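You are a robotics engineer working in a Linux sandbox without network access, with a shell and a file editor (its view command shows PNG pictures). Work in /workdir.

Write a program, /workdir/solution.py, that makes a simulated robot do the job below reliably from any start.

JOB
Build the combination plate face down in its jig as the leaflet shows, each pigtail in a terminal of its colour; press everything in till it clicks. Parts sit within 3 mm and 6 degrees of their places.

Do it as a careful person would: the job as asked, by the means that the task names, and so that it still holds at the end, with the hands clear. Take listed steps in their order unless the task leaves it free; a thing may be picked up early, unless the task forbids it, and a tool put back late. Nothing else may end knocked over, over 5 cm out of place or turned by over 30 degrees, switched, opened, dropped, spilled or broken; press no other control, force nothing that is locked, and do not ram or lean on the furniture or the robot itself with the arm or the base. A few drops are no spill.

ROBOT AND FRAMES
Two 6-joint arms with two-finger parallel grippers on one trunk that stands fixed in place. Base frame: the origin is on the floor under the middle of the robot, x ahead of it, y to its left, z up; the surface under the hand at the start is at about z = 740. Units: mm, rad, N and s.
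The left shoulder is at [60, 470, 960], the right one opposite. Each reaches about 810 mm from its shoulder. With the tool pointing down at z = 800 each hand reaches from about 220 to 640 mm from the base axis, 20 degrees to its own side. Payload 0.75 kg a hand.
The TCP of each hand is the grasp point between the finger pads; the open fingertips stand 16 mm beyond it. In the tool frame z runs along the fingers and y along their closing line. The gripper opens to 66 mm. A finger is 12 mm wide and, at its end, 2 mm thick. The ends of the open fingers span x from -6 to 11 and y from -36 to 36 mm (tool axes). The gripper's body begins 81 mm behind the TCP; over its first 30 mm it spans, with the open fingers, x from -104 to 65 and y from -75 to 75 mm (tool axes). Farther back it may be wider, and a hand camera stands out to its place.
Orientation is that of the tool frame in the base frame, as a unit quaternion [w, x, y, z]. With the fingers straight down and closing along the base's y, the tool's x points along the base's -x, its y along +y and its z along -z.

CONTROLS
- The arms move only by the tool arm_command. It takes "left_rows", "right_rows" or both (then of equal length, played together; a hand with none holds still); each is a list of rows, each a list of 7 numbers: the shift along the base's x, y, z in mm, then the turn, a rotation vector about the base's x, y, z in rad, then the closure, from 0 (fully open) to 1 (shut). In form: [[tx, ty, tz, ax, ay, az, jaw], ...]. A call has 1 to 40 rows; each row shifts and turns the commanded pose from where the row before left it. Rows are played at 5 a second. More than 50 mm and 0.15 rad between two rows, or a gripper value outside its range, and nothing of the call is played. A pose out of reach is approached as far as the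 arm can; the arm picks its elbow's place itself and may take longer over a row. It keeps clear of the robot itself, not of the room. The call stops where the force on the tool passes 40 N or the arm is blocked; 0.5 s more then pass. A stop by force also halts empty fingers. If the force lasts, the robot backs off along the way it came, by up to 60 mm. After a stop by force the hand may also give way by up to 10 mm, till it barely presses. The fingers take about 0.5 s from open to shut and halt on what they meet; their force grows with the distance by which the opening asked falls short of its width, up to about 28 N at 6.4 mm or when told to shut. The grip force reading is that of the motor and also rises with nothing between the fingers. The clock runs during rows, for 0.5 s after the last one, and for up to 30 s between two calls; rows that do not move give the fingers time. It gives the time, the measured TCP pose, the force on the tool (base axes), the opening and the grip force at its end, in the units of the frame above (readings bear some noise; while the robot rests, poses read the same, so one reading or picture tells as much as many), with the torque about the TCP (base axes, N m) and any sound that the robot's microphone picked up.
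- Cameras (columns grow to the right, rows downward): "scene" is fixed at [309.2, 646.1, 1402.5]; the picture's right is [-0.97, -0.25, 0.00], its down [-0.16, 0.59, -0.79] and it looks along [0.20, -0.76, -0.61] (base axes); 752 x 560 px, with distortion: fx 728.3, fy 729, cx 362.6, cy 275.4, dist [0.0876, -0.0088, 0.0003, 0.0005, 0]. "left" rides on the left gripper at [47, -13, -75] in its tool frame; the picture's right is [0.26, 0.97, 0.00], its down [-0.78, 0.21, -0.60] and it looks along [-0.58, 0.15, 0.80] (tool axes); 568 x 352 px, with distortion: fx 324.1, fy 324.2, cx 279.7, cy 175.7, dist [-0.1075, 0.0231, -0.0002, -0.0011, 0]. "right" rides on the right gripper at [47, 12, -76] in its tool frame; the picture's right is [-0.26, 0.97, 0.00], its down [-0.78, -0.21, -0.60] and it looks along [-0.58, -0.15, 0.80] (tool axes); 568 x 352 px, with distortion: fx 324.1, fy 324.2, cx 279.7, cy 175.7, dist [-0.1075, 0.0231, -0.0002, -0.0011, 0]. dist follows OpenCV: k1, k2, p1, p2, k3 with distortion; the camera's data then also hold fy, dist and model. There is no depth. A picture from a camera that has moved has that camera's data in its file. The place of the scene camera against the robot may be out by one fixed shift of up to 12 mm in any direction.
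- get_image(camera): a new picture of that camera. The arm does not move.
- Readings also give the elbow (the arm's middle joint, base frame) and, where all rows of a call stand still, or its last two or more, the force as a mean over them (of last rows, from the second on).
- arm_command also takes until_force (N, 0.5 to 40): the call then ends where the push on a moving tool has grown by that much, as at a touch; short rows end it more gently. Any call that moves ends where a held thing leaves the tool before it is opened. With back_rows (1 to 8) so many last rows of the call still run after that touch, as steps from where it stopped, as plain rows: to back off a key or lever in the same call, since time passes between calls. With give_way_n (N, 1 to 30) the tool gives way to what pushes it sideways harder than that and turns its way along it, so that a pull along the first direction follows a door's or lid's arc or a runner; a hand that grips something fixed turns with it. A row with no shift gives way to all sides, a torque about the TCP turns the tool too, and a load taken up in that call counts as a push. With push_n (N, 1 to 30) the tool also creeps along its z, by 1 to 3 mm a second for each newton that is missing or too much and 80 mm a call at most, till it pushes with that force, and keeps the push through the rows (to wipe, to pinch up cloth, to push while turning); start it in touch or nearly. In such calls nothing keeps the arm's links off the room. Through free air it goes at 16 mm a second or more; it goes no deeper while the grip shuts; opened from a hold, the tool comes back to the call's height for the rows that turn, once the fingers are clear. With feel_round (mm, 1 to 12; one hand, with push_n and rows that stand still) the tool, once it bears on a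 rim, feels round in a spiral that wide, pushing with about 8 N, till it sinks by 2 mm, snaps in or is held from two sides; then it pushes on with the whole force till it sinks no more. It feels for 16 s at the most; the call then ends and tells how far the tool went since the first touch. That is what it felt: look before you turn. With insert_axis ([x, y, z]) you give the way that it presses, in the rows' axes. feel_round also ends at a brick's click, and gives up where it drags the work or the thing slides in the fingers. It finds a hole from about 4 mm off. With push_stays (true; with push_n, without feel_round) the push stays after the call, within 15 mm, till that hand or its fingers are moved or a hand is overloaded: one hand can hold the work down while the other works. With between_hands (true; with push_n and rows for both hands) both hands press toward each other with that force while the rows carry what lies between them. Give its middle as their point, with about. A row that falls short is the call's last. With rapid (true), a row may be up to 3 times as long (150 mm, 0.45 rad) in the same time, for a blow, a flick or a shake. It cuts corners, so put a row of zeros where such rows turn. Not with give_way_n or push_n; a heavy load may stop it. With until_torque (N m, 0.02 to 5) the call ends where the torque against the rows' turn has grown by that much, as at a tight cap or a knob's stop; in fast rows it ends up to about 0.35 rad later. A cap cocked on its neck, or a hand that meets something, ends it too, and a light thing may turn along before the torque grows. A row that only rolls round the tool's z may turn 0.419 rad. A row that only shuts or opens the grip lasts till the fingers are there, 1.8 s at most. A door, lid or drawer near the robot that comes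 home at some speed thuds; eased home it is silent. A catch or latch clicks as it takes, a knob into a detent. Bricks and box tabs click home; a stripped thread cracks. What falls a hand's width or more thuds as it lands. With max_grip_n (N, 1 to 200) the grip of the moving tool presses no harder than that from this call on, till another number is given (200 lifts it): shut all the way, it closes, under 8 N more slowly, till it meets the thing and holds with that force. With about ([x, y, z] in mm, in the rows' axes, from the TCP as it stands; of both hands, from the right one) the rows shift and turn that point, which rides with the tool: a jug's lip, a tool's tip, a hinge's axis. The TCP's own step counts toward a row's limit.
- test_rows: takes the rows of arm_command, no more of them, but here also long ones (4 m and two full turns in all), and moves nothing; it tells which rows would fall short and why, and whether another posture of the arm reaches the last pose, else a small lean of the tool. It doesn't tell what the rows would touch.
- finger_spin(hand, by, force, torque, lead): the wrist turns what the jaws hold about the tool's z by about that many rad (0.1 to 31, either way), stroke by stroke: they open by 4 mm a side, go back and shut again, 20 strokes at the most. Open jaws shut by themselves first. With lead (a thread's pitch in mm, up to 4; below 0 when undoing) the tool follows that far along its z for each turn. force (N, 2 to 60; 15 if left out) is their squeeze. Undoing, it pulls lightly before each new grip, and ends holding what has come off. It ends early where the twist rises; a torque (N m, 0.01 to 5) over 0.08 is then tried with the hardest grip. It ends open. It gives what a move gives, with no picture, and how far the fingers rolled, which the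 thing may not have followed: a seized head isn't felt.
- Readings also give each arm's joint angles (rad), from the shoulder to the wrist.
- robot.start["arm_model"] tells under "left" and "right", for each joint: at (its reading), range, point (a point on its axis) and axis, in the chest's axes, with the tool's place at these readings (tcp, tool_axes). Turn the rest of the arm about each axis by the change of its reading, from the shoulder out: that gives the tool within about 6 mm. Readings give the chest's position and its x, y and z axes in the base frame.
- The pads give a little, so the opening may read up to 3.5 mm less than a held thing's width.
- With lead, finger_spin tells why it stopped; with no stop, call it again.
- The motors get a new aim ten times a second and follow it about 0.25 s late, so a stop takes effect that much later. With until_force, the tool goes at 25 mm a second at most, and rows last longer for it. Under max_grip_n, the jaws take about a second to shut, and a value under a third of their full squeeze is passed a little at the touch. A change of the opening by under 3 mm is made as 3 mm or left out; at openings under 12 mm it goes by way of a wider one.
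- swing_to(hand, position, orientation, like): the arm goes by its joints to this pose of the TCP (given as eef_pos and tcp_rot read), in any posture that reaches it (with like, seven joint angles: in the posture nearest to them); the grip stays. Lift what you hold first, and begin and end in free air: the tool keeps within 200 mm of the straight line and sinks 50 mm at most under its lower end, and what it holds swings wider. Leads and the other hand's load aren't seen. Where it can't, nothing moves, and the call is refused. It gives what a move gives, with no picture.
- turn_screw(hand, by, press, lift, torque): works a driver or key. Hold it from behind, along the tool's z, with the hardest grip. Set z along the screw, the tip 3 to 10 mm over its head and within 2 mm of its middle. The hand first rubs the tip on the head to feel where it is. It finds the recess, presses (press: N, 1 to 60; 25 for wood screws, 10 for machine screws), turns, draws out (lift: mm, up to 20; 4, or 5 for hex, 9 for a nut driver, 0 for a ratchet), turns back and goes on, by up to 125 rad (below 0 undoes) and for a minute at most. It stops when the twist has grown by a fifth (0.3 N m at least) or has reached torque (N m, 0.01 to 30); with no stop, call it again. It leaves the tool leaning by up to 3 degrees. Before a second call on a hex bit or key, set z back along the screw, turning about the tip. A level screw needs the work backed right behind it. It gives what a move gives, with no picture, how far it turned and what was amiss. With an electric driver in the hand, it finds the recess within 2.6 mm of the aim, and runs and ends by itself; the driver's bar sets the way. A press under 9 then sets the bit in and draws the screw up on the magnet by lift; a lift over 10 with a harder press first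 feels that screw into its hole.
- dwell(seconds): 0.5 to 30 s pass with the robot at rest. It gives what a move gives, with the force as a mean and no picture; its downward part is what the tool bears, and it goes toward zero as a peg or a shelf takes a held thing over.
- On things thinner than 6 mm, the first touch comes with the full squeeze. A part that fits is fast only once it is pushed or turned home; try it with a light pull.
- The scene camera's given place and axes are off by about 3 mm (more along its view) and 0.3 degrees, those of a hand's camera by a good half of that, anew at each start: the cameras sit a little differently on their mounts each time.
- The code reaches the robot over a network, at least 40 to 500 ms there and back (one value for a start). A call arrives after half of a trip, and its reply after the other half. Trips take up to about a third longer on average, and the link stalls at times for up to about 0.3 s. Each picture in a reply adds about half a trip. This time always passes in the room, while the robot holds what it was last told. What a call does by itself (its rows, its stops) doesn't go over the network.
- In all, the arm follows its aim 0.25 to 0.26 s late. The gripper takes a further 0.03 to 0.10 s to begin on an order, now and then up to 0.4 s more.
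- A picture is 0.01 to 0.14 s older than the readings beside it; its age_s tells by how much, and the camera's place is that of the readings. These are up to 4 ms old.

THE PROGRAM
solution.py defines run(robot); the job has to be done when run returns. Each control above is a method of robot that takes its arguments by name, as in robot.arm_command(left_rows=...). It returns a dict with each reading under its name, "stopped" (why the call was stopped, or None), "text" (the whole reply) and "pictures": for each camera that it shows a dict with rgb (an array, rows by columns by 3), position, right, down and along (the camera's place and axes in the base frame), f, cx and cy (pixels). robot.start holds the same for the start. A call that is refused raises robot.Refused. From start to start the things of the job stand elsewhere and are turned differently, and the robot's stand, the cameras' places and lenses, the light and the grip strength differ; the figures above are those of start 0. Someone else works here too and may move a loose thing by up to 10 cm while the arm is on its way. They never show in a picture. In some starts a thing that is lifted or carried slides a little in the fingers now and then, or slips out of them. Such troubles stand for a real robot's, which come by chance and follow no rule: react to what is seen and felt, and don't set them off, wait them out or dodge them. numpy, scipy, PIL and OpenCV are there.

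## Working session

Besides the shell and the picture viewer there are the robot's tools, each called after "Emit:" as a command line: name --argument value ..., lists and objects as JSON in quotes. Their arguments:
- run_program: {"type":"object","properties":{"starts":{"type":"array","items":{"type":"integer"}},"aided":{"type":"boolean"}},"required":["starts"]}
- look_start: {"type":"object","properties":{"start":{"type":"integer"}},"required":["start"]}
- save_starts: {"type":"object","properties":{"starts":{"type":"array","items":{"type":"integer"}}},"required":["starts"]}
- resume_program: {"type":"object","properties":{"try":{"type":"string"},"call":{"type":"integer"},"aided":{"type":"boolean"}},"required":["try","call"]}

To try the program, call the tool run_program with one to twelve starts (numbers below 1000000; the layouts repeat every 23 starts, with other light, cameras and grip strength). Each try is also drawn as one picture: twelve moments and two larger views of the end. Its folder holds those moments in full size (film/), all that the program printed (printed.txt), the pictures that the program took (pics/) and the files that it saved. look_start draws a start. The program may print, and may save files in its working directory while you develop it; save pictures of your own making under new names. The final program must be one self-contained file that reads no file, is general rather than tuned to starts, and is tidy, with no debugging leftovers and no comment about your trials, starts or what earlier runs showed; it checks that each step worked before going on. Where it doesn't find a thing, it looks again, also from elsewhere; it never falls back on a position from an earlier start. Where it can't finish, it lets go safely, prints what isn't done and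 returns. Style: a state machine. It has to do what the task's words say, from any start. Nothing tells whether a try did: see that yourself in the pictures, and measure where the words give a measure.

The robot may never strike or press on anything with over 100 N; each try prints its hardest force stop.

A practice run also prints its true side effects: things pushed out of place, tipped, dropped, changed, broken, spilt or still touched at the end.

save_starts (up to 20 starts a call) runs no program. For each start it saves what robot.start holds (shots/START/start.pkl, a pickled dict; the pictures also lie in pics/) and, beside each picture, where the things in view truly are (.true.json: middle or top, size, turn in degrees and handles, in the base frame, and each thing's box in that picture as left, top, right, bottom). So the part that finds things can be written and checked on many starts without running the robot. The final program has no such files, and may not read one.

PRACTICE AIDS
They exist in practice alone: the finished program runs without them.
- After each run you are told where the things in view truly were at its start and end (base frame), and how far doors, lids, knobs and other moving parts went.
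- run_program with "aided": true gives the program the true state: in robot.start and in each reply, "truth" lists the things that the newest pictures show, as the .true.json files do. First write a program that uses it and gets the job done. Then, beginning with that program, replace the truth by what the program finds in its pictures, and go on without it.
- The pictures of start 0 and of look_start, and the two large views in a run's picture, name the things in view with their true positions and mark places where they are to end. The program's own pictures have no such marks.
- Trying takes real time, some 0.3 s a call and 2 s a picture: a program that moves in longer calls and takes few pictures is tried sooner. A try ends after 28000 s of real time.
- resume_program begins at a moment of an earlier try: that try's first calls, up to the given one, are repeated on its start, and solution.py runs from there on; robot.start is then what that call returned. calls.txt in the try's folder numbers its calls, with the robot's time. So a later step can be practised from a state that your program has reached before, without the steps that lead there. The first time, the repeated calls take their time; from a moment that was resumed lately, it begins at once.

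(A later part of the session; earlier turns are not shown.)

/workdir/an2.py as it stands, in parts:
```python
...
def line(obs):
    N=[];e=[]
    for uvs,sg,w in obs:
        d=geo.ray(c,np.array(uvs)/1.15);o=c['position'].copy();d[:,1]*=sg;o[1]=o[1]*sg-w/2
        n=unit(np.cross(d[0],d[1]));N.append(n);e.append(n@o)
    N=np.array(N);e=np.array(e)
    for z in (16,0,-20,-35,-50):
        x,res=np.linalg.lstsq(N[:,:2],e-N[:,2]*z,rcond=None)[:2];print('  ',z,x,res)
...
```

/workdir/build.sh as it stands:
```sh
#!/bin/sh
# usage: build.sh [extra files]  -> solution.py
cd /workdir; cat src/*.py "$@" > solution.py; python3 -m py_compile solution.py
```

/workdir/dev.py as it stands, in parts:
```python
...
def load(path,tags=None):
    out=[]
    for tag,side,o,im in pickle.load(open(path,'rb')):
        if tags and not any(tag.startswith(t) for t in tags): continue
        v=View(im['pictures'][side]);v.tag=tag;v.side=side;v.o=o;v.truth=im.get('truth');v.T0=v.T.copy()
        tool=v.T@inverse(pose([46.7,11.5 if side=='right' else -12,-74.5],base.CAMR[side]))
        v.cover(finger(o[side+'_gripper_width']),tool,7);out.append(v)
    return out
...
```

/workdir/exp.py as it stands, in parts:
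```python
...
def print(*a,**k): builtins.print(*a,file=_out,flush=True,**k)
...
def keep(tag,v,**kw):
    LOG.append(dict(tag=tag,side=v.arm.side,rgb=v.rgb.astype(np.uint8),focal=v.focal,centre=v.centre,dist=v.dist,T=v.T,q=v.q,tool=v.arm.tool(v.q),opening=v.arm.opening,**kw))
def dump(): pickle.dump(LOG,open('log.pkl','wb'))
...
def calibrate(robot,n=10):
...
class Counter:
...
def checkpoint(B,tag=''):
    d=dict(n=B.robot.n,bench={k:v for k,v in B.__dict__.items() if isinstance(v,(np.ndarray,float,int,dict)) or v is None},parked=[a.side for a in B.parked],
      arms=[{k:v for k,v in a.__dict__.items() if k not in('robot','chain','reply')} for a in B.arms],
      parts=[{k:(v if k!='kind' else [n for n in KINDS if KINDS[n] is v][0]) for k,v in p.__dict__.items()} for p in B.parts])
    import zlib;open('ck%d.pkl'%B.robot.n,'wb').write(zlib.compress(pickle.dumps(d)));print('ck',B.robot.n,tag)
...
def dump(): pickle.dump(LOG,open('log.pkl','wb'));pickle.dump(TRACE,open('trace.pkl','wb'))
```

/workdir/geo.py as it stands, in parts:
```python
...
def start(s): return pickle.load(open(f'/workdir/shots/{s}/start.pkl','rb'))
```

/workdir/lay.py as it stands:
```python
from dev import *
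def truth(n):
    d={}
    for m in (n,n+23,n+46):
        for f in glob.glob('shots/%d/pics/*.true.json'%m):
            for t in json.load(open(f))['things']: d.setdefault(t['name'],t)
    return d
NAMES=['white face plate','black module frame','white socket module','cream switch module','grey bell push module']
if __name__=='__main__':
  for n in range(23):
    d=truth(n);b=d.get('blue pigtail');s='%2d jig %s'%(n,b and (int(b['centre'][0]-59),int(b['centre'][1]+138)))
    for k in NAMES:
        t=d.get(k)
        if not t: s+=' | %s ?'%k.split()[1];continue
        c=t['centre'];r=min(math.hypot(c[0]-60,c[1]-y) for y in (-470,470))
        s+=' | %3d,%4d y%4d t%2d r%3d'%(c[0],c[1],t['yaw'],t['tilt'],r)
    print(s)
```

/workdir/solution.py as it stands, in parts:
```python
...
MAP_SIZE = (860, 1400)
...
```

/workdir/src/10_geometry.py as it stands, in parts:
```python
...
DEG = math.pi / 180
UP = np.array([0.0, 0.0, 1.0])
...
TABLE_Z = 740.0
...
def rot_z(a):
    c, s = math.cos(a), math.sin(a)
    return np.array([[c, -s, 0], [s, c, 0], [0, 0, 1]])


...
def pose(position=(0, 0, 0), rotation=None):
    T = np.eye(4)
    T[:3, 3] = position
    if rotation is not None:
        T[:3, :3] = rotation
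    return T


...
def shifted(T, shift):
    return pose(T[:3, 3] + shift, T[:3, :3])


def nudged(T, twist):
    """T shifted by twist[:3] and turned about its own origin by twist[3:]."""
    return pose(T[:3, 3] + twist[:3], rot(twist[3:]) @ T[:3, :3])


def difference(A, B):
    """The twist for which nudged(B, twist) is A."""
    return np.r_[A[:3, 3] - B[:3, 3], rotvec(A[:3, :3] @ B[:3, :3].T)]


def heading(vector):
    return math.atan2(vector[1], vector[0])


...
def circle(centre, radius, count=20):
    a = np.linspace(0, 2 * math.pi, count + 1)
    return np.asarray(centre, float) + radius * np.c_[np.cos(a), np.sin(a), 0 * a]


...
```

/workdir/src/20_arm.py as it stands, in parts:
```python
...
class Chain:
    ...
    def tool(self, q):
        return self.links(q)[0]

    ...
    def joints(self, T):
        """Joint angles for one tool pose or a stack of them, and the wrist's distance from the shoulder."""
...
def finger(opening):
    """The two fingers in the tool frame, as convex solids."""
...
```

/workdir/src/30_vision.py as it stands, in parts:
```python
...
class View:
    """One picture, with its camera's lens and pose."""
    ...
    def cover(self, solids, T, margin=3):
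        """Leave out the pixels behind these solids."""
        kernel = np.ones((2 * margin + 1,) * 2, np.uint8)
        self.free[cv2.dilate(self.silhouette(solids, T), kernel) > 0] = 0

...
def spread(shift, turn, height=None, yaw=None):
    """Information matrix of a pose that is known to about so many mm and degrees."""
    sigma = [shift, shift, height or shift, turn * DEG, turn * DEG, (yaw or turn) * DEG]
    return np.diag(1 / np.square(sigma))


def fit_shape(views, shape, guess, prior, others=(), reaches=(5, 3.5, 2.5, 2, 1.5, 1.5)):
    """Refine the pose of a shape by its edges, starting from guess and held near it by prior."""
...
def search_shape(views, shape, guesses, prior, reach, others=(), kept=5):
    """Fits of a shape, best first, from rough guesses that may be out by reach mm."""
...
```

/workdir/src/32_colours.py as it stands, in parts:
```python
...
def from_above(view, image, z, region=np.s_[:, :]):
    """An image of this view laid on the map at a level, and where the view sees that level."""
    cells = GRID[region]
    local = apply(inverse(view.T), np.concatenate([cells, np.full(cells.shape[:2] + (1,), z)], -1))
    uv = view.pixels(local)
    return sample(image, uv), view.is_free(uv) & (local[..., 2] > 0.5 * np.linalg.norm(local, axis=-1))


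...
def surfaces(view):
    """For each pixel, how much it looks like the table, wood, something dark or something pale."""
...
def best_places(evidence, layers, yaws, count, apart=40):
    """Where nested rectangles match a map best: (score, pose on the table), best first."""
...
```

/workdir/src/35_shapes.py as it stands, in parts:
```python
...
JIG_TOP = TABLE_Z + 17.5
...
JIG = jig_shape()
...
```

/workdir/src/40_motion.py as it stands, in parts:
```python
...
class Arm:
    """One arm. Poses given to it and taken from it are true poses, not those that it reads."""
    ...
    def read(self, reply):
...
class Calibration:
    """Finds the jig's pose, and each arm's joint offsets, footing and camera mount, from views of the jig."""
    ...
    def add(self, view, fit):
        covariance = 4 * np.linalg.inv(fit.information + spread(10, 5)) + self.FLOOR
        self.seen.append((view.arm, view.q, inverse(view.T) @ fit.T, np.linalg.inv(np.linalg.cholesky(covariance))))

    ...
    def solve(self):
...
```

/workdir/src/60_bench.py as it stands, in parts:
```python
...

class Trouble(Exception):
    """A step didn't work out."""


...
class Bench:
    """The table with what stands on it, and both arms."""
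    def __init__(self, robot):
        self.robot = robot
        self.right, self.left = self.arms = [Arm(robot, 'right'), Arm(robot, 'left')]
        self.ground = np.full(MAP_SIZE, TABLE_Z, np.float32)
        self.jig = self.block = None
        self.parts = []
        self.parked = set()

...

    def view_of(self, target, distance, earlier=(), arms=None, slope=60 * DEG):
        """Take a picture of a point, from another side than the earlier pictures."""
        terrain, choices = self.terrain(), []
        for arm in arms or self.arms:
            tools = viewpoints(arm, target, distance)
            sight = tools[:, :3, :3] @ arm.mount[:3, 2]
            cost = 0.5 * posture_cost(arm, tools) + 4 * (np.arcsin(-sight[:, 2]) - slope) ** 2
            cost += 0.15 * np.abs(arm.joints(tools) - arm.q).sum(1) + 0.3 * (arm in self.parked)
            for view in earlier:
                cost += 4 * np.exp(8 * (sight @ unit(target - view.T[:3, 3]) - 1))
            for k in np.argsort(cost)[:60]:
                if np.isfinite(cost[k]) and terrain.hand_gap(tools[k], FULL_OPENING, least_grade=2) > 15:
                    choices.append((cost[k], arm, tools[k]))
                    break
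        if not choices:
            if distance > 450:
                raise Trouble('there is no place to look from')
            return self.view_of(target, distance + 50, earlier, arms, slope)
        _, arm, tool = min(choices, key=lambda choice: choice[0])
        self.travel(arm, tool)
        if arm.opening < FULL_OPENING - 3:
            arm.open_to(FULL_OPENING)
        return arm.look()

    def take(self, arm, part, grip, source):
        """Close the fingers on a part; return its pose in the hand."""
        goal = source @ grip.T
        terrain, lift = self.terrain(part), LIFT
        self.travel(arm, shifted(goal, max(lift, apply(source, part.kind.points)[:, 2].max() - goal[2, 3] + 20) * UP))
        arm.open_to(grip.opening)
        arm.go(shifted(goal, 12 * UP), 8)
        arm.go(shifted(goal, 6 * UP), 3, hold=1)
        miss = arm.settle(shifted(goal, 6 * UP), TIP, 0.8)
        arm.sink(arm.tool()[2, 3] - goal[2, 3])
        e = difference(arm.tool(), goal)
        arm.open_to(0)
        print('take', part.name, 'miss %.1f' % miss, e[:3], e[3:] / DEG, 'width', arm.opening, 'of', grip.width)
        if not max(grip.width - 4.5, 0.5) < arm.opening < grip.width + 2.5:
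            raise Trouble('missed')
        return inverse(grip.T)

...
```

```bash
cd /workdir && cat feas2.py c1.py; python3 lay.py | cut -c1-220; ls shots/0 shots/0/pics; ls runs | tail -5
```

```text
from feas import *
import dev
g=[g for g in MODULE.grips if g.cost==1.5 and g.width==40];print([(x.T[1,3].round(),x.T[2,3].round()) for x in g[::8]])
def scan(T,ter):
    res=[]
    c=apply(T,MODULE.centre)
    for a in range(-45,46,5):
        S=pose(c)@pose(rotation=rot_z(a*DEG))@pose(-c)@T
        tools=S@np.array([g.T for g in MODULE.grips]);best=(-99,)
        for arm in arms:
            for k in np.nonzero(np.isfinite(posture_cost(arm,tools)))[0]:
                g=MODULE.grips[k];gaps=[ter.gap(apply(tools[k],p),i).min() for o in (g.width,g.opening if abs(a)<=20 else 66) for i,p in enumerate(hand_points(o))]
                if min(gaps)>best[0]: best=(min(gaps),g.width,round(tilt_of(tools[k]@pose(rotation=DOWN))/DEG))
        res.append('%3d'%best[0] if len(best)>1 else '  -')
    return ' '.join(res)
for R in (599,603):
  dev.REACH=R
  for n,i in ((0,2),(1,0),(2,1),(5,0),(5,2),(12,1),(15,0),(20,0)):
    for flip in (1,-1):
        g,th,M,J=world(n,flip);T=M[i]
        print('%2d %2d'%(n,flip),i,scan(T,Terrain(g,th+[(MODULE.shape,U) for j,U in enumerate(M) if j!=i])))
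from dev import *
ims=[]
PAL=np.array([[90,160,90],[40,130,230],[0,0,0],[255,255,255]],np.float32)
for n in (1,3,7,10,12,16,19,22):
    st=pickle.load(open('shots/%d/start.pkl'%n,'rb'))
    for c in ('left','right'):
        v=View(st['pictures'][c]);print(n,c,table_tone(v),end='; ')
        if c=='right': ims.append(cv2.resize(np.vstack([v.rgb[:,:,::-1],surfaces(v)@PAL]).astype(np.uint8),None,fx=.7,fy=.7,interpolation=cv2.INTER_AREA))
cv2.imwrite('v/h.png',np.vstack([np.hstack(ims[:4]),np.hstack(ims[4:])]))
 0 jig (489, -30) | 313, -52 y  64 t 0 r488 | 558, 168 y-129 t 0 r582 | 311,-208 y  84 t90 r362 | 624,-107 y  88 t90 r670 | 628, -34 y  68 t90 r716
 1 jig (539, -30) | 375, -47 y  73 t 0 r527 | 533, 211 y  37 t11 r539 | 653, -69 y 132 t90 r715 | 491,-237 y 121 t90 r489 | 657,-263 y -56 t90 r631
 2 jig (539, -80) | 343,  12 y  82 t 0 r538 | 545,  78 y -39 t 6 r623 | 426,-121 y-149 t90 r505 | 658,-197 y -46 t90 r657 | 437,-270 y  99 t90 r426
 3 jig (489, -80) | 357,  42 y  12 t 8 r520 | 530,  46 y  -7 t16 r632 | 426,-310 y   9 t90 r399 | 407,-222 y  76 t90 r426 | 620, -69 y  71 t90 r688
 4 jig (489, -80) | 367, 120 y 127 t 9 r465 | 581, 182 y-143 t 9 r595 | 610, -67 y 129 t90 r681 | 273,-283 y  -7 t90 r283 | 371,-140 y  11 t90 r453
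 5 jig (539, -30) | 342,  27 y  35 t 0 r525 | 589, 249 y -94 t 7 r573 | 649,-211 y -51 t90 r643 | 382,-145 y -99 t90 r457 | 650, -64 y -47 t90 r716
 6 jig (539, -30) | 467, 239 y 119 t 7 r467 | 653, 190 y 147 t11 r655 | 359, -16 y -35 t90 r543 | 514,-189 y-166 t90 r533 | 309,  81 y 137 t90 r461
 7 jig (539, -80) | 465, 159 y  35 t12 r510 | 658, 129 y 108 t13 r688 | 412,-183 y-142 t90 r454 | 515,-206 y  97 t 0 r526 | 389,   2 y -21 t90 r572
 8 jig (539, -80) | 351,  40 y -30 t 0 r519 | 533, 134 y-165 t 8 r580 | 345,-256 y 131 t90 r356 | 408,-112 y -45 t90 r499 | 459,-273 y -66 t90 r444
 9 jig (489, 70) | 377, 196 y 158 t12 r419 | 597, 317 y -46 t10 r558 | 348, -57 y -10 t90 r503 | 324,  72 y -81 t90 r477 | 397,  95 y -48 t90 r504
10 jig (489, -130) | 406, 103 y -18 t 8 r504 | 582,  25 y -54 t 6 r685 | 626,-256 y 131 t90 r605 | 343,-157 y-147 t90 r421 | 343, -39 y 137 t90 r515
11 jig (539, -130) | 501, 119 y  37 t 9 r563 | 665,-255 y  78 t 0 r642 | 422,-183 y-139 t90 r461 | 429, -54 y  -7 t90 r556 | 348, -13 y-178 t90 r540
12 jig (539, -30) | 440, 130 y 148 t 8 r509 | 588, 222 y  92 t11 r583 | 621,-343 y-126 t90 r575 | 684,-186 y -76 t90 r685 | 311,-253 y -59 t90 r331
13 jig (489, 70) | 429, 314 y 114 t10 r400 | 589, 301 y-156 t 0 r555 | 415, -68 y  99 t90 r536 | 301,  59 y  72 t90 r476 | 622,  13 y-126 t90 r724
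14 jig (489, -80) | 431, 134 y -32 t 6 r500 | 581,  76 y  79 t 6 r653 | 593, -63 y 149 t90 r670 | 378, -52 y-172 t90 r525 | 314,-316 y  79 t90 r297
15 jig (539, -30) | 365, -46 y-147 t 0 r522 | 576, 191 y  22 t 8 r586 | 669, -98 y  73 t90 r713 | 496,-271 y  23 t90 r479 | bell ?
16 jig (489, -30) | 325,  77 y  43 t 0 r473 | 515, 221 y-107 t10 r518 | 393, -43 y -27 t90 r541 | 453,-273 y -57 t90 r439 | 455,-190 y-103 t90 r484
17 jig (489, -30) | 401, 130 y-162 t 7 r481 | 550, 228 y-103 t 9 r546 | 365, -18 y  97 t90 r545 | 584,-332 y  -6 t90 r541 | 352,-316 y 107 t90 r330
18 jig (489, -130) | 342,  61 y -86 t 0 r496 | 596, -49 y 108 t 6 r681 | 357,-108 y  22 t90 r468 | 341,-195 y -39 t90 r393 | 381,-345 y-173 t90 r344
19 jig (539, -80) | 408, 123 y-135 t 8 r491 | 579, 162 y -45 t11 r603 | 473,-238 y-141 t90 r473 | 596,-404 y-177 t90 r540 | 396,-155 y  77 t90 r460
20 jig (489, 20) | 448, 265 y -96 t11 r438 | 339,  86 y   0 t 0 r474 | 609,-120 y-145 t90 r651 | 565,-298 y -68 t90 r533 | 355,-106 y-165 t90 r468
21 jig (489, -30) | 336,  21 y -28 t 0 r527 | 581, 176 y  73 t 0 r598 | 620, -26 y 155 t90 r714 | 619,-249 y  -3 t90 r601 | 372, -96 y -57 t90 r487
22 jig (489, 20) | 403, 202 y-113 t 0 r435 | 596, 286 y-135 t 8 r566 | 421,-126 y 120 t90 r498 | 363,-217 y -61 t90 r394 | 585,-288 y -16 t90 r555
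shots/0:
pics
start.pkl

shots/0/pics:
000_left.json
000_left.png
000_left.true.json
000_right.json
000_right.png
000_right.true.json
000_scene.json
000_scene.png
000_scene.true.json
028_start0
029_start0
030_start0
031_start0
032_start0
```

View /workdir/start0/pics/000_scene.png

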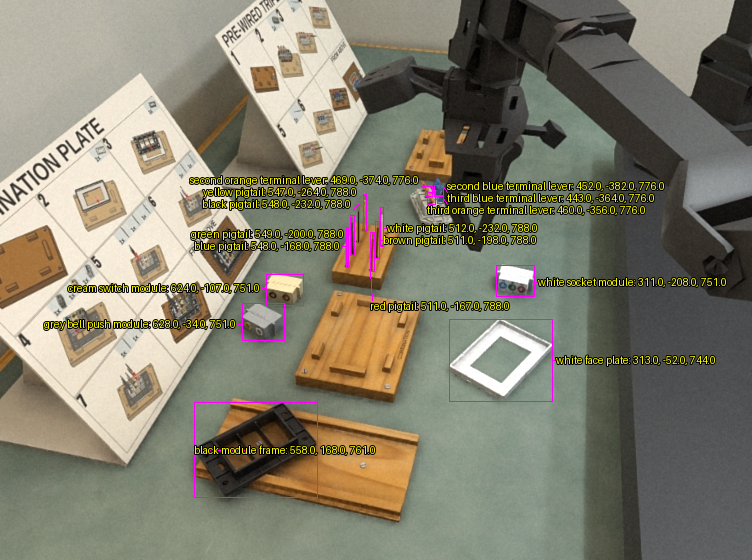

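View /workdir/start0/pics/000_right.png

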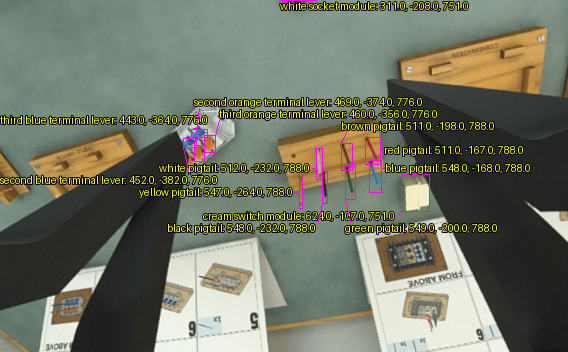

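View /workdir/start0/pics/000_left.png

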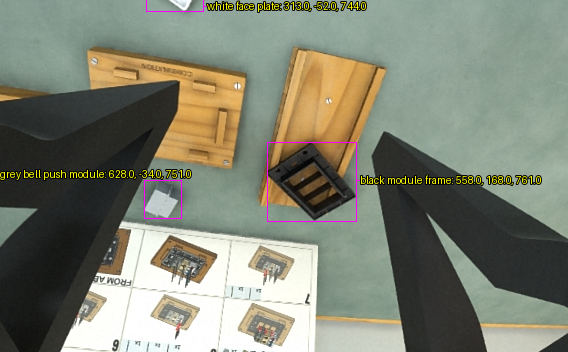

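```bash
cd /workdir && cat > j1.py <<'EOF'
from lay import *
import time,collections
names=collections.Counter()
for n in range(23):
    for k in truth(n): names[k]+=1
print(names)
def spot(view):
    wood, seen = from_above(view, surfaces(view)[..., WOOD], JIG_TOP)
    evidence = np.where(seen, wood - 0.5, 0).astype(np.float32)
    out=[]
    for score,T in best_places(evidence, [(74, 97, -0.6), (60, 83, 1)], np.arange(-90,90,6)*DEG, 3, 80):
        G=[shifted(T,(JIG_TOP-TABLE_Z)*UP)@pose(rotation=rot_z(a*DEG)) for a in (-4,0,4)]
        f=search_shape([view],JIG,G,spread(10,2,8,4),16,kept=2)[0]
        out.append((f.support,score,f))
    return out
for n in list(range(23)):
    st=pickle.load(open('shots/%d/start.pkl'%n,'rb'));b=truth(n).get('blue pigtail')['centre'];J=np.array([b[0]-59,b[1]+138])
    s='%2d'%n;t=time.time()
    for c in ('scene','left','right'):
        v=View(st['pictures'][c])
        if c!='scene':
            class R: start=st
            a=Arm(R,c);v.cover(finger(66),a.tool(),7)
        o=spot(v)
        good=[x for x in o if np.linalg.norm(x[2].T[:2,3]-J)<45];bad=[x for x in o if x not in good]
        g=max(good,key=lambda x:x[0]) if good else None
        s+=' | %s'%('%.2f/%.2f n%3d d%3d,%3d'%(g[0],g[1],g[2].count,*(g[2].T[:2,3]-J)) if g else '   ---                 ')+' bad %.2f/%.2f'%max([x[:2] for x in bad] or [(0,0)])
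    print(s,'%.1f'%(time.time()-t))
EOF
python3 j1.py
```

```text
Counter({'white face plate': 23, 'black module frame': 23, 'white socket module': 23, 'cream switch module': 23, 'blue pigtail': 23, 'green pigtail': 23, 'red pigtail': 23, 'black pigtail': 23, 'yellow pigtail': 23, 'grey bell push module': 22, 'brown pigtail': 22, 'white pigtail': 22, 'third blue terminal lever': 22, 'third orange terminal lever': 22, 'second blue terminal lever': 22, 'second orange terminal lever': 21, 'first blue terminal lever': 2, 'blue bridge lead': 1, 'white bridge lead': 1, 'first orange terminal lever': 1, 'lever-terminal switch': 1})
 0 | 0.71/0.62 n332 d -2,  5 bad 0.39/0.55 | 0.85/0.42 n260 d  4, -3 bad 0.37/0.22 | 0.85/0.33 n204 d 13,  6 bad 0.39/0.18 2.1
 1 | 0.75/0.60 n297 d -4,  1 bad 0.33/0.36 | 0.78/0.50 n235 d  7, 11 bad 0.28/0.45 |    ---                  bad 0.36/0.25 2.1
 2 | 0.67/0.66 n334 d -4, -1 bad 0.28/0.43 |    ---                  bad 0.29/0.28 | 0.78/0.26 n127 d-13,-13 bad 0.29/0.31 2.0
 3 | 0.79/0.62 n370 d -4, -1 bad 0.30/0.45 | 0.32/0.37 n214 d-15, 11 bad 0.24/0.40 | 0.85/0.24 n140 d-10,  2 bad 0.30/0.24 1.9
 4 | 0.78/0.61 n278 d  1,  1 bad 0.28/0.47 | 0.79/0.39 n280 d -1,  9 bad 0.29/0.48 |    ---                  bad 0.36/0.29 2.1
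 5 | 0.73/0.62 n239 d -5,  7 bad 0.38/0.42 | 0.54/0.42 n181 d-17,  6 bad 0.30/0.53 | 0.84/0.15 n 90 d-16,  3 bad 0.12/0.15 2.0
 6 | 0.76/0.57 n267 d  1,  0 bad 0.35/0.47 | 0.41/0.24 n126 d-39, -7 bad 0.23/0.48 |    ---                  bad 0.27/0.37 2.0
 7 | 0.80/0.59 n357 d  1, -3 bad 0.39/0.31 | 0.75/0.37 n162 d  0,  5 bad 0.33/0.49 | 0.86/0.39 n173 d  0, -1 bad 0.18/0.13 1.9
 8 | 0.79/0.58 n327 d  4,  6 bad 0.30/0.45 | 0.35/0.35 n234 d -8, 38 bad 0.35/0.40 | 0.89/0.30 n151 d  1,  0 bad 0.24/0.14 1.7
 9 | 0.76/0.62 n308 d -2,  0 bad 0.39/0.38 | 0.72/0.42 n259 d  1,  1 bad 0.20/0.30 | 0.81/0.21 n122 d -6, 12 bad 0.19/0.16 2.0
10 | 0.45/0.31 n255 d -6, -6 bad 0.22/0.36 | 0.73/0.22 n178 d -3, -3 bad 0.34/0.44 | 0.76/0.41 n170 d  8,-11 bad 0.35/0.19 2.1
11 | 0.75/0.53 n338 d  2,  1 bad 0.34/0.63 |    ---                  bad 0.26/0.50 | 0.76/0.29 n176 d -6,  8 bad 0.24/0.23 2.1
12 | 0.74/0.63 n283 d -2, -2 bad 0.33/0.48 | 0.69/0.44 n159 d -7, -5 bad 0.23/0.40 | 0.78/0.41 n246 d -7, -9 bad 0.27/0.19 2.0
13 | 0.79/0.57 n195 d  0,  5 bad 0.42/0.51 | 0.29/0.41 n263 d -6, 12 bad 0.33/0.42 |    ---                  bad 0.57/0.30 2.0
14 | 0.74/0.61 n257 d  2,  0 bad 0.37/0.38 | 0.75/0.34 n262 d 11, 11 bad 0.31/0.42 | 0.81/0.41 n256 d  0, -6 bad 0.30/0.17 2.2
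15 | 0.73/0.69 n307 d -1, -3 bad 0.31/0.46 | 0.33/0.39 n202 d -6, 16 bad 0.33/0.42 | 0.29/0.19 n132 d-11, 18 bad 0.32/0.26 2.1
16 | 0.78/0.64 n361 d  1,  0 bad 0.33/0.50 | 0.81/0.42 n247 d 11,  4 bad 0.30/0.44 | 0.41/0.22 n137 d  1,-29 bad 0.22/0.25 1.9
17 | 0.76/0.62 n297 d  2, -1 bad 0.29/0.46 | 0.79/0.43 n279 d -7,  0 bad 0.27/0.39 | 0.88/0.25 n183 d 15, -3 bad 0.38/0.28 2.0
18 | 0.77/0.61 n304 d  2,  1 bad 0.37/0.66 | 0.54/0.22 n163 d-11, 12 bad 0.29/0.54 | 0.77/0.46 n274 d-11,-18 bad 0.31/0.28 2.0
19 | 0.78/0.60 n242 d  4, -2 bad 0.36/0.45 | 0.31/0.49 n248 d 15, 37 bad 0.23/0.45 | 0.85/0.38 n150 d  0, 10 bad 0.18/0.15 1.9
20 | 0.80/0.62 n288 d -3,  0 bad 0.28/0.35 | 0.83/0.44 n248 d -7,  1 bad 0.34/0.24 | 0.30/0.16 n233 d 17,-18 bad 0.31/0.30 2.1
21 | 0.78/0.61 n346 d  3,  8 bad 0.39/0.65 | 0.76/0.45 n246 d  3,  4 bad 0.29/0.24 |    ---                  bad 0.45/0.10 2.0
22 | 0.77/0.61 n295 d  1, -3 bad 0.37/0.56 | 0.81/0.35 n236 d  3, -6 bad 0.33/0.54 |    ---                  bad 0.38/0.55 2.1
```

```bash
cd /workdir && df -h . | tail -1
cat > src/55_find.py <<'EOF'


# ---------------------------------------------------------------------------
# Finding things in pictures.
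# ---------------------------------------------------------------------------

UNKNOWN_TOP = TABLE_Z + 95


def variations(T, yaws, tilt=0):
    """Poses round T: turned by each of the yaws, and tilted to four sides (degrees)."""
    tilts = [(0, 0)] + ([(tilt, 0), (-tilt, 0), (0, tilt), (0, -tilt)] if tilt else [])
    return [nudged(T, np.r_[0, 0, 0, a, b, yaw] * DEG) for yaw in yaws for a, b in tilts]


def evidence(views, surface, z):
    """A map of how far the views agree that this surface lies at a level, from -1 to 1."""
    votes, count = np.zeros((2,) + GRID.shape[:2], np.float32)
    for view in views:
        share, seen = from_above(view, surfaces(view)[..., surface], z)
        votes += (2 * share - 1) * seen
        count += seen
    return votes / np.maximum(count, 1)


def disc(radius):
    return cv2.getStructuringElement(cv2.MORPH_ELLIPSE, (2 * round(radius) + 1,) * 2)


def spot_jig(views):
    """Likely poses of the jig, best first, from views whose cameras are only roughly placed."""
    fits = []
    for view in views:
        wood = evidence([view], WOOD, JIG_TOP)
        for _, T in best_places(wood, [(74, 97, -0.6), (60, 83, 1)], np.arange(-90, 90, 6) * DEG, 3, 80):
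            guesses = variations(shifted(T, (JIG_TOP - TABLE_Z) * UP), (-4, 0, 4))
            fits += search_shape([view], JIG, guesses, spread(10, 2, 8, 4), 16, kept=2)[:1]
    fits.sort(key=lambda fit: (0.35 - fit.support) * math.sqrt(fit.count))
    return [pose([*fit.T[:2, 3], JIG_TOP], rot_z(heading(fit.T[:3, 0]))) for fit in fits if fit.support > 0.4]


def jig_in(view, guess):
    """The jig's fit in a close view from a hand, or None."""
    for guesses, reach in (([guess], 7), (variations(guess, (-6, -3, 0, 3, 6), 4), 32)):
        fit = search_shape([view], JIG, guesses, spread(6, 2), reach)[0]
        fit = fit_shape([view], JIG, fit.T, spread(10, 5), reaches=(2, 1.5, 1.5, 1.5))
        if fit.support > 0.66:
            break
    return fit if fit.support > 0.55 and fit.count > 150 else None


def ground_map(views):
    """How high the unknown things may stand. Wide patches that aren't table are stands, which lean away."""
    table, wood, other = np.zeros((3,) + GRID.shape[:2])
    for view in views:
        share, seen = from_above(view, surfaces(view), TABLE_Z)
        table += seen * (share[..., TABLE] > 0.5)
        wood += seen * (share[..., WOOD] > 0.5)
        other += seen * (share[..., PALE] > 0.5)
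    patches = ndimage.label(ndimage.binary_opening(table > 0))[0]
    bare = (patches > 0) & (np.bincount(patches.ravel())[patches] > 1500 / CELL ** 2)
    seen = bare | (wood + other > 0)
    blocked = (seen & ~bare & (other > wood)).astype(np.uint8)
    tall = ndimage.binary_fill_holes(cv2.morphologyEx(blocked, cv2.MORPH_CLOSE, disc(12 / CELL))) & ~bare
    tall = cv2.morphologyEx(tall.astype(np.uint8), cv2.MORPH_OPEN, disc(40 / CELL))
    solid = cv2.morphologyEx(blocked, cv2.MORPH_OPEN, disc(4 / CELL))
    height = TABLE_Z + np.select([bare, tall > 0, solid > 0], [0, 0, 45], 13)
    distance, nearest = ndimage.distance_transform_edt(~seen, return_indices=True)
    height = np.where(distance * CELL < 45, height[tuple(nearest)], UNKNOWN_TOP)
    behind = np.cumsum(np.maximum.accumulate(tall * (GRID[..., 0] > 300), 0), 0) * CELL
    height = np.maximum(height, TABLE_Z + np.minimum(1.9 * behind, 290))
    height[GRID[..., 0] < 210] = UNKNOWN_TOP + 5
    return np.kron(height, np.ones((CELL, CELL))).astype(np.float32)
EOF
python3 - <<'EOF'
import re
s=open('/workdir/src/60_bench.py').read()
s=s.replace("def view_of(self, target, distance, earlier=(), arms=None, slope=60 * DEG):","def view_of(self, target, distance, earlier=(), arms=None, slope=60 * DEG, roll=None):")
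s=s.replace("""            cost += 0.15 * np.abs(arm.joints(tools) - arm.q).sum(1) + 0.3 * (arm in self.parked)
""","""            q = arm.joints(tools)
            cost += 0.15 * np.abs(q - arm.q).sum(1) + 0.3 * (arm in self.parked)
            if roll is not None:
                cost += 4 * (q[:, 5] - roll) ** 2
""")
s=s.replace("distance + 50, earlier, arms, slope)","distance + 50, earlier, arms, slope, roll)")
s=s[:s.index("    def take(self")]+'''    def calibrate(self):
        """Find the jig and calibrate both arms on it; return the views taken."""
        views = [View(picture) for picture in self.robot.start['pictures'].values()]
        self.ground = np.maximum(ground_map([self.overview()]), UNKNOWN_TOP)
        for attempt in range(2):
            for guess in spot_jig(views)[:3]:
                views = self.calibrate_on(guess)
                if views:
                    return views
            views = [self.view_of(target, 380) for target in SURVEY_TARGETS]
        raise Trouble('the jig was not found')

    def overview(self):
        return View(self.robot.get_image(camera='scene')['pictures']['scene'])

    def calibrate_on(self, guess):
        calibration, views = Calibration(self.arms, guess), []
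        for arm in self.arms:
            own = []
            for k, roll in enumerate((0, -0.8, -1.6, -2.4, 0.8, 1.6, 2.4, 0.4, -1.2, 2.0, -2.0, 1.2)):
                own.append(self.view_of(calibration.jig[:3, 3], (230, 180)[k % 2], own, [arm], roll=roll))
                fit = jig_in(own[-1], calibration.jig)
                print(arm.side, own[-1].q, fit and '%.2f %d %s' % (fit.support, fit.count, difference(fit.T, calibration.jig) * [1, 1, 1, 57, 57, 57]))
                if fit:
                    calibration.add(own[-1], fit)
                    calibration.solve()
                if calibration.count(arm) == 7 or len(own) - calibration.count(arm) > 3:
                    break
            if calibration.count(arm) < 5:
                return []
            views += own
        for view in views:
            view.T = view.arm.tool(view.q) @ view.arm.mount
        self.jig = calibration.jig
        return views
'''
s=s.replace("class Trouble","SURVEY_TARGETS = [np.array([x, y, TABLE_Z]) for y in (320, 160, 0, -180, -360) for x in (350, 600)]\n\n\nclass Trouble")
open('/workdir/src/60_bench.py','w').write(s)
EOF
cat > j2.py <<'EOF'
from lay import *
ims=[]
for n in (0,3,9,10,13,18,19,22):
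    st=pickle.load(open('shots/%d/start.pkl'%n,'rb'))
    g=ground_map([View(st['pictures']['scene'])])
    im=cv2.applyColorMap((np.sqrt((g[::-4,::-4]-740)/290)*255).astype(np.uint8),cv2.COLORMAP_JET)
    b=truth(n).get('blue pigtail')['centre'];J=np.array([b[0]-59,b[1]+138])
    f=lambda x,y:(int((700-y)/4),int((960-x)/4))
    cv2.line(im,f(J[0]+203,J[1]-215),f(J[0]+203,J[1]+215),(255,255,255));cv2.circle(im,f(*J),3,(255,255,255))
    ims.append(im)
cv2.imwrite('v/h.png',np.vstack([np.hstack(ims[:4]),np.hstack(ims[4:])]))
EOF
python3 j2.py
```

```text
/dev/vda        252G  2.0G   80G   3% /
```

View /workdir/v/h.png

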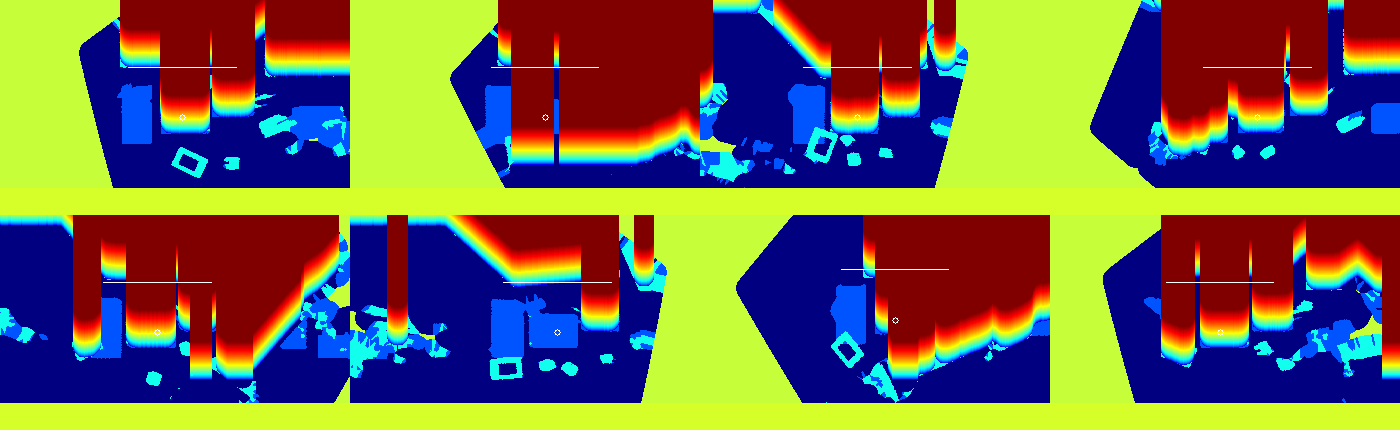

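```bash
cd /workdir && python3 - <<'EOF'
s=open('/workdir/src/60_bench.py').read()
s=s.replace("        self.ground = np.maximum(ground_map([self.overview()]), UNKNOWN_TOP)\n","")
s=s.replace("self.ground = np.full(MAP_SIZE, TABLE_Z, np.float32)","self.ground = unseen_ground()")
s=s.replace('''    def overview(self):
        return View(self.robot.get_image(camera='scene')['pictures']['scene'])

''','')
open('/workdir/src/60_bench.py','w').write(s)
s=open('/workdir/src/55_find.py').read()
s=s.replace('''def ground_map(views):''','''def fine_map(height):
    return np.kron(height, np.ones((CELL, CELL))).astype(np.float32)


def unseen_ground():
    """A cautious map for the time before the table has been seen: high everywhere, and rising at the far side."""
    return fine_map(np.clip(TABLE_Z + STAND_SLOPE * (GRID[..., 0] - 650), UNKNOWN_TOP, STAND_TOP))


def ground_map(views):''').replace("    return np.kron(height, np.ones((CELL, CELL))).astype(np.float32)\n\x00","")
s=s[:s.rindex("    return np.kron")]+"    return fine_map(height)\n"
s=s.replace("UNKNOWN_TOP = TABLE_Z + 95\n","UNKNOWN_TOP = TABLE_Z + 95\nSTAND_SLOPE, STAND_TOP = 1.9, TABLE_Z + 290\n")
open('/workdir/src/55_find.py','w').write(s)
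EOF
cat > e20.py <<'EOF'
def run(robot):
    B=Bench(Counter(robot))
    try:
        views=B.calibrate()
        for v in views: keep('jig',v,J=B.jig)
        for a in B.arms: print(a.side,a.offsets/DEG,a.mount[:3,3])
        print('jig',B.jig[:3,3])
        for t in SURVEY_TARGETS: keep('survey',B.view_of(t,380),J=B.jig)
        checkpoint(B)
    finally: dump()
EOF
./build.sh exp.py e20.py
```

```text
(no output)
```

Emit:
run_program --starts '[3,10,12]'

```text
start 3: the program ran to its end; ended at 143 s after 79 calls; force stops 0; side effects: none; picture: runs/033_start3/film.png
truly, at the start (base frame, mm): white face plate middle [357.0, 42.0, 753.0], turned 12.0 degrees; black module frame middle [530.0, 46.0, 759.0], turned -7.0 degrees; white socket module middle [426.0, -310.0, 751.0], turned 9.0 degrees; cream switch module middle [407.0, -222.0, 751.0], turned 76.0 degrees; grey bell push module middle [620.0, -69.0, 751.0], turned 71.0 degrees; blue pigtail middle [548.0, -218.0, 788.0], turned -90.0 degrees; green pigtail middle [549.0, -250.0, 788.0], turned -90.0 degrees; red pigtail middle [511.0, -217.0, 788.0], turned -90.0 degrees; black pigtail middle [548.0, -282.0, 788.0], turned -90.0 degrees; brown pigtail middle [511.0, -248.0, 788.0], turned -90.0 degrees; yellow pigtail middle [547.0, -314.0, 788.0], turned -90.0 degrees; white pigtail middle [512.0, -282.0, 788.0], turned -90.0 degrees; third orange terminal lever middle [460.0, -406.0, 776.0], turned to 60.0 degrees (shut 0.0, open 60.0); third blue terminal lever middle [443.0, -414.0, 776.0], turned to 60.0 degrees (shut 0.0, open 60.0); second orange terminal lever middle [469.0, -424.0, 776.0], turned to 60.0 degrees (shut 0.0, open 60.0); second blue terminal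 lever middle [452.0, -432.0, 776.0], turned to 60.0 degrees (shut 0.0, open 60.0)
truly, at the end (base frame, mm): white face plate middle [357.0, 42.0, 753.0], turned 12.0 degrees; black module frame middle [530.0, 46.0, 759.0], turned -7.0 degrees; white socket module middle [426.0, -310.0, 751.0], turned 9.0 degrees; cream switch module middle [407.0, -222.0, 751.0], turned 76.0 degrees; grey bell push module middle [620.0, -69.0, 751.0], turned 71.0 degrees; blue pigtail middle [548.0, -218.0, 788.0], turned -90.0 degrees; green pigtail middle [549.0, -250.0, 788.0], turned -90.0 degrees; red pigtail middle [511.0, -217.0, 788.0], turned -90.0 degrees; black pigtail middle [548.0, -282.0, 788.0], turned -90.0 degrees; brown pigtail middle [511.0, -248.0, 788.0], turned -90.0 degrees; yellow pigtail middle [547.0, -314.0, 788.0], turned -90.0 degrees; white pigtail middle [512.0, -282.0, 788.0], turned -90.0 degrees; third orange terminal lever middle [460.0, -406.0, 776.0], turned to 60.0 degrees (shut 0.0, open 60.0); third blue terminal lever middle [443.0, -414.0, 776.0], turned to 60.0 degrees (shut 0.0, open 60.0); second orange terminal lever middle [469.0, -424.0, 776.0], turned to 60.0 degrees (shut 0.0, open 60.0); second blue terminal lever middle [452.0, -432.0, 776.0], turned to 60.0 degrees (shut 0.0, open 60.0)
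truly, parts that move: third orange terminal lever turns from 0 (shut) to 60 (open) degrees: 60 at the start, 60 to 60 on the way, 60 at the end; third blue terminal lever turns from 0 (shut) to 60 (open) degrees: 60 at the start, 60 to 60 on the way, 60 at the end; second orange terminal lever turns from 0 (shut) to 60 (open) degrees: 60 at the start, 60 to 60 on the way, 60 at the end; second blue terminal lever turns from 0 (shut) to 60 (open) degrees: 60 at the start, 60 to 60 on the way, 60 at the end; first blue terminal lever turns from 0 (shut) to 60 (open) degrees: 60 at the start, 60 to 60 on the way, 60 at the end; first orange terminal lever turns from 0 (shut) to 60 (open) degrees: 60 at the start, 60 to 60 on the way, 60 at the end

start 10: the program ran to its end; ended at 135 s after 78 calls; force stops 0; side effects: none; picture: runs/033_start10/film.png
truly, at the start (base frame, mm): white face plate middle [406.0, 103.0, 753.0], turned -18.0 degrees; black module frame middle [582.0, 25.0, 760.0], turned -54.0 degrees; white socket module middle [626.0, -256.0, 751.0], turned 131.0 degrees; cream switch module middle [343.0, -157.0, 751.0], turned -147.0 degrees; grey bell push module middle [343.0, -39.0, 751.0], turned 137.0 degrees; blue pigtail middle [548.0, -268.0, 788.0], turned -90.0 degrees; green pigtail middle [549.0, -300.0, 788.0], turned -90.0 degrees; red pigtail middle [511.0, -267.0, 788.0], turned -90.0 degrees; black pigtail middle [548.0, -332.0, 788.0], turned -90.0 degrees; brown pigtail middle [511.0, -299.0, 788.0], turned -90.0 degrees; yellow pigtail middle [547.0, -364.0, 788.0], turned -90.0 degrees; white pigtail middle [512.0, -332.0, 788.0], turned -90.0 degrees; third blue terminal lever middle [443.0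, -464.0, 776.0], turned to 60.0 degrees (shut 0.0, open 60.0); third orange terminal lever middle [460.0, -456.0, 776.0], turned to 60.0 degrees (shut 0.0, open 60.0); second blue terminal lever middle [451.0, -482.0, 776.0], turned to 60.0 degrees (shut 0.0, open 60.0); second orange terminal lever middle [469.0, -474.0, 776.0], turned to 60.0 degrees (shut 0.0, open 60.0)
truly, at the end (base frame, mm): white face plate middle [406.0, 103.0, 753.0], turned -18.0 degrees; black module frame middle [582.0, 25.0, 760.0], turned -54.0 degrees; white socket module middle [626.0, -256.0, 751.0], turned 131.0 degrees; cream switch module middle [343.0, -157.0, 751.0], turned -147.0 degrees; grey bell push module middle [343.0, -39.0, 751.0], turned 137.0 degrees; blue pigtail middle [548.0, -268.0, 788.0], turned -90.0 degrees; green pigtail middle [549.0, -300.0, 788.0], turned -90.0 degrees; red pigtail middle [511.0, -267.0, 788.0], turned -90.0 degrees; black pigtail middle [548.0, -332.0, 788.0], turned -90.0 degrees; brown pigtail middle [511.0, -299.0, 788.0], turned -90.0 degrees; yellow pigtail middle [547.0, -364.0, 788.0], turned -90.0 degrees; white pigtail middle [512.0, -332.0, 788.0], turned -90.0 degrees; third orange terminal lever middle [460.0, -456.0, 776.0], turned to 60.0 degrees (shut 0.0, open 60.0); third blue terminal lever middle [443.0, -464.0, 776.0], turned to 60.0 degrees (shut 0.0, open 60.0); second orange terminal lever middle [469.0, -474.0, 776.0], turned to 60.0 degrees (shut 0.0, open 60.0); second blue terminal lever middle [451.0, -482.0, 776.0], turned to 60.0 degrees (shut 0.0, open 60.0)
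truly, parts that move: third blue terminal lever turns from 0 (shut) to 60 (open) degrees: 60 at the start, 60 to 60 on the way, 60 at the end; third orange terminal lever turns from 0 (shut) to 60 (open) degrees: 60 at the start, 60 to 60 on the way, 60 at the end; second blue terminal lever turns from 0 (shut) to 60 (open) degrees: 60 at the start, 60 to 60 on the way, 60 at the end; second orange terminal lever turns from 0 (shut) to 60 (open) degrees: 60 at the start, 60 to 60 on the way, 60 at the end

start 12: the program ran to its end; ended at 170 s after 82 calls; force stops 0; side effects: none; picture: runs/033_start12/film.png
truly, at the start (base frame, mm): white face plate middle [440.0, 130.0, 753.0], turned 148.0 degrees; black module frame middle [588.0, 222.0, 758.0], turned 92.0 degrees; white socket module middle [621.0, -343.0, 751.0], turned -126.0 degrees; cream switch module middle [684.0, -186.0, 751.0], turned -76.0 degrees; grey bell push module middle [311.0, -253.0, 751.0], turned -59.0 degrees; blue pigtail middle [598.0, -168.0, 788.0], turned -90.0 degrees; green pigtail middle [599.0, -200.0, 788.0], turned -90.0 degrees; red pigtail middle [561.0, -167.0, 788.0], turned -90.0 degrees; black pigtail middle [598.0, -232.0, 788.0], turned -90.0 degrees; brown pigtail middle [561.0, -199.0, 788.0], turned -90.0 degrees; yellow pigtail middle [597.0, -264.0, 788.0], turned -90.0 degrees; white pigtail middle [562.0, -232.0, 788.0], turned -90.0 degrees; third blue terminal lever middle [493.0, -364.0, 776.0], turned to 60.0 degrees (shut 0.0, open 60.0); third orange terminal lever middle [510.0, -356.0, 776.0], turned to 60.0 degrees (shut 0.0, open 60.0); second blue terminal lever middle [501.0, -382.0, 776.0], turned to 60.0 degrees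 (shut 0.0, open 60.0); second orange terminal lever middle [519.0, -374.0, 776.0], turned to 60.0 degrees (shut 0.0, open 60.0)
truly, at the end (base frame, mm): white face plate middle [440.0, 130.0, 753.0], turned 148.0 degrees; black module frame middle [588.0, 222.0, 758.0], turned 92.0 degrees; white socket module middle [621.0, -343.0, 751.0], turned -126.0 degrees; cream switch module middle [684.0, -186.0, 751.0], turned -76.0 degrees; grey bell push module middle [311.0, -253.0, 751.0], turned -59.0 degrees; blue pigtail middle [598.0, -168.0, 788.0], turned -90.0 degrees; green pigtail middle [599.0, -200.0, 788.0], turned -90.0 degrees; red pigtail middle [561.0, -167.0, 788.0], turned -90.0 degrees; black pigtail middle [598.0, -232.0, 788.0], turned -90.0 degrees; brown pigtail middle [561.0, -199.0, 788.0], turned -90.0 degrees; yellow pigtail middle [597.0, -264.0, 788.0], turned -90.0 degrees; white pigtail middle [562.0, -232.0, 788.0], turned -90.0 degrees; third blue terminal lever middle [493.0, -364.0, 776.0], turned to 60.0 degrees (shut 0.0, open 60.0); third orange terminal lever middle [510.0, -356.0, 776.0], turned to 60.0 degrees (shut 0.0, open 60.0); second blue terminal lever middle [501.0, -382.0, 776.0], turned to 60.0 degrees (shut 0.0, open 60.0); second orange terminal lever middle [519.0, -374.0, 776.0], turned to 60.0 degrees (shut 0.0, open 60.0)
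truly, parts that move: third blue terminal lever turns from 0 (shut) to 60 (open) degrees: 60 at the start, 60 to 60 on the way, 60 at the end; third orange terminal lever turns from 0 (shut) to 60 (open) degrees: 60 at the start, 60 to 60 on the way, 60 at the end; second blue terminal lever turns from 0 (shut) to 60 (open) degrees: 60 at the start, 60 to 60 on the way, 60 at the end; second orange terminal lever turns from 0 (shut) to 60 (open) degrees: 60 at the start, 60 to 60 on the way, 60 at the end; first blue terminal lever turns from 0 (shut) to 60 (open) degrees: 60 at the start, 60 to 60 on the way, 60 at the end
```

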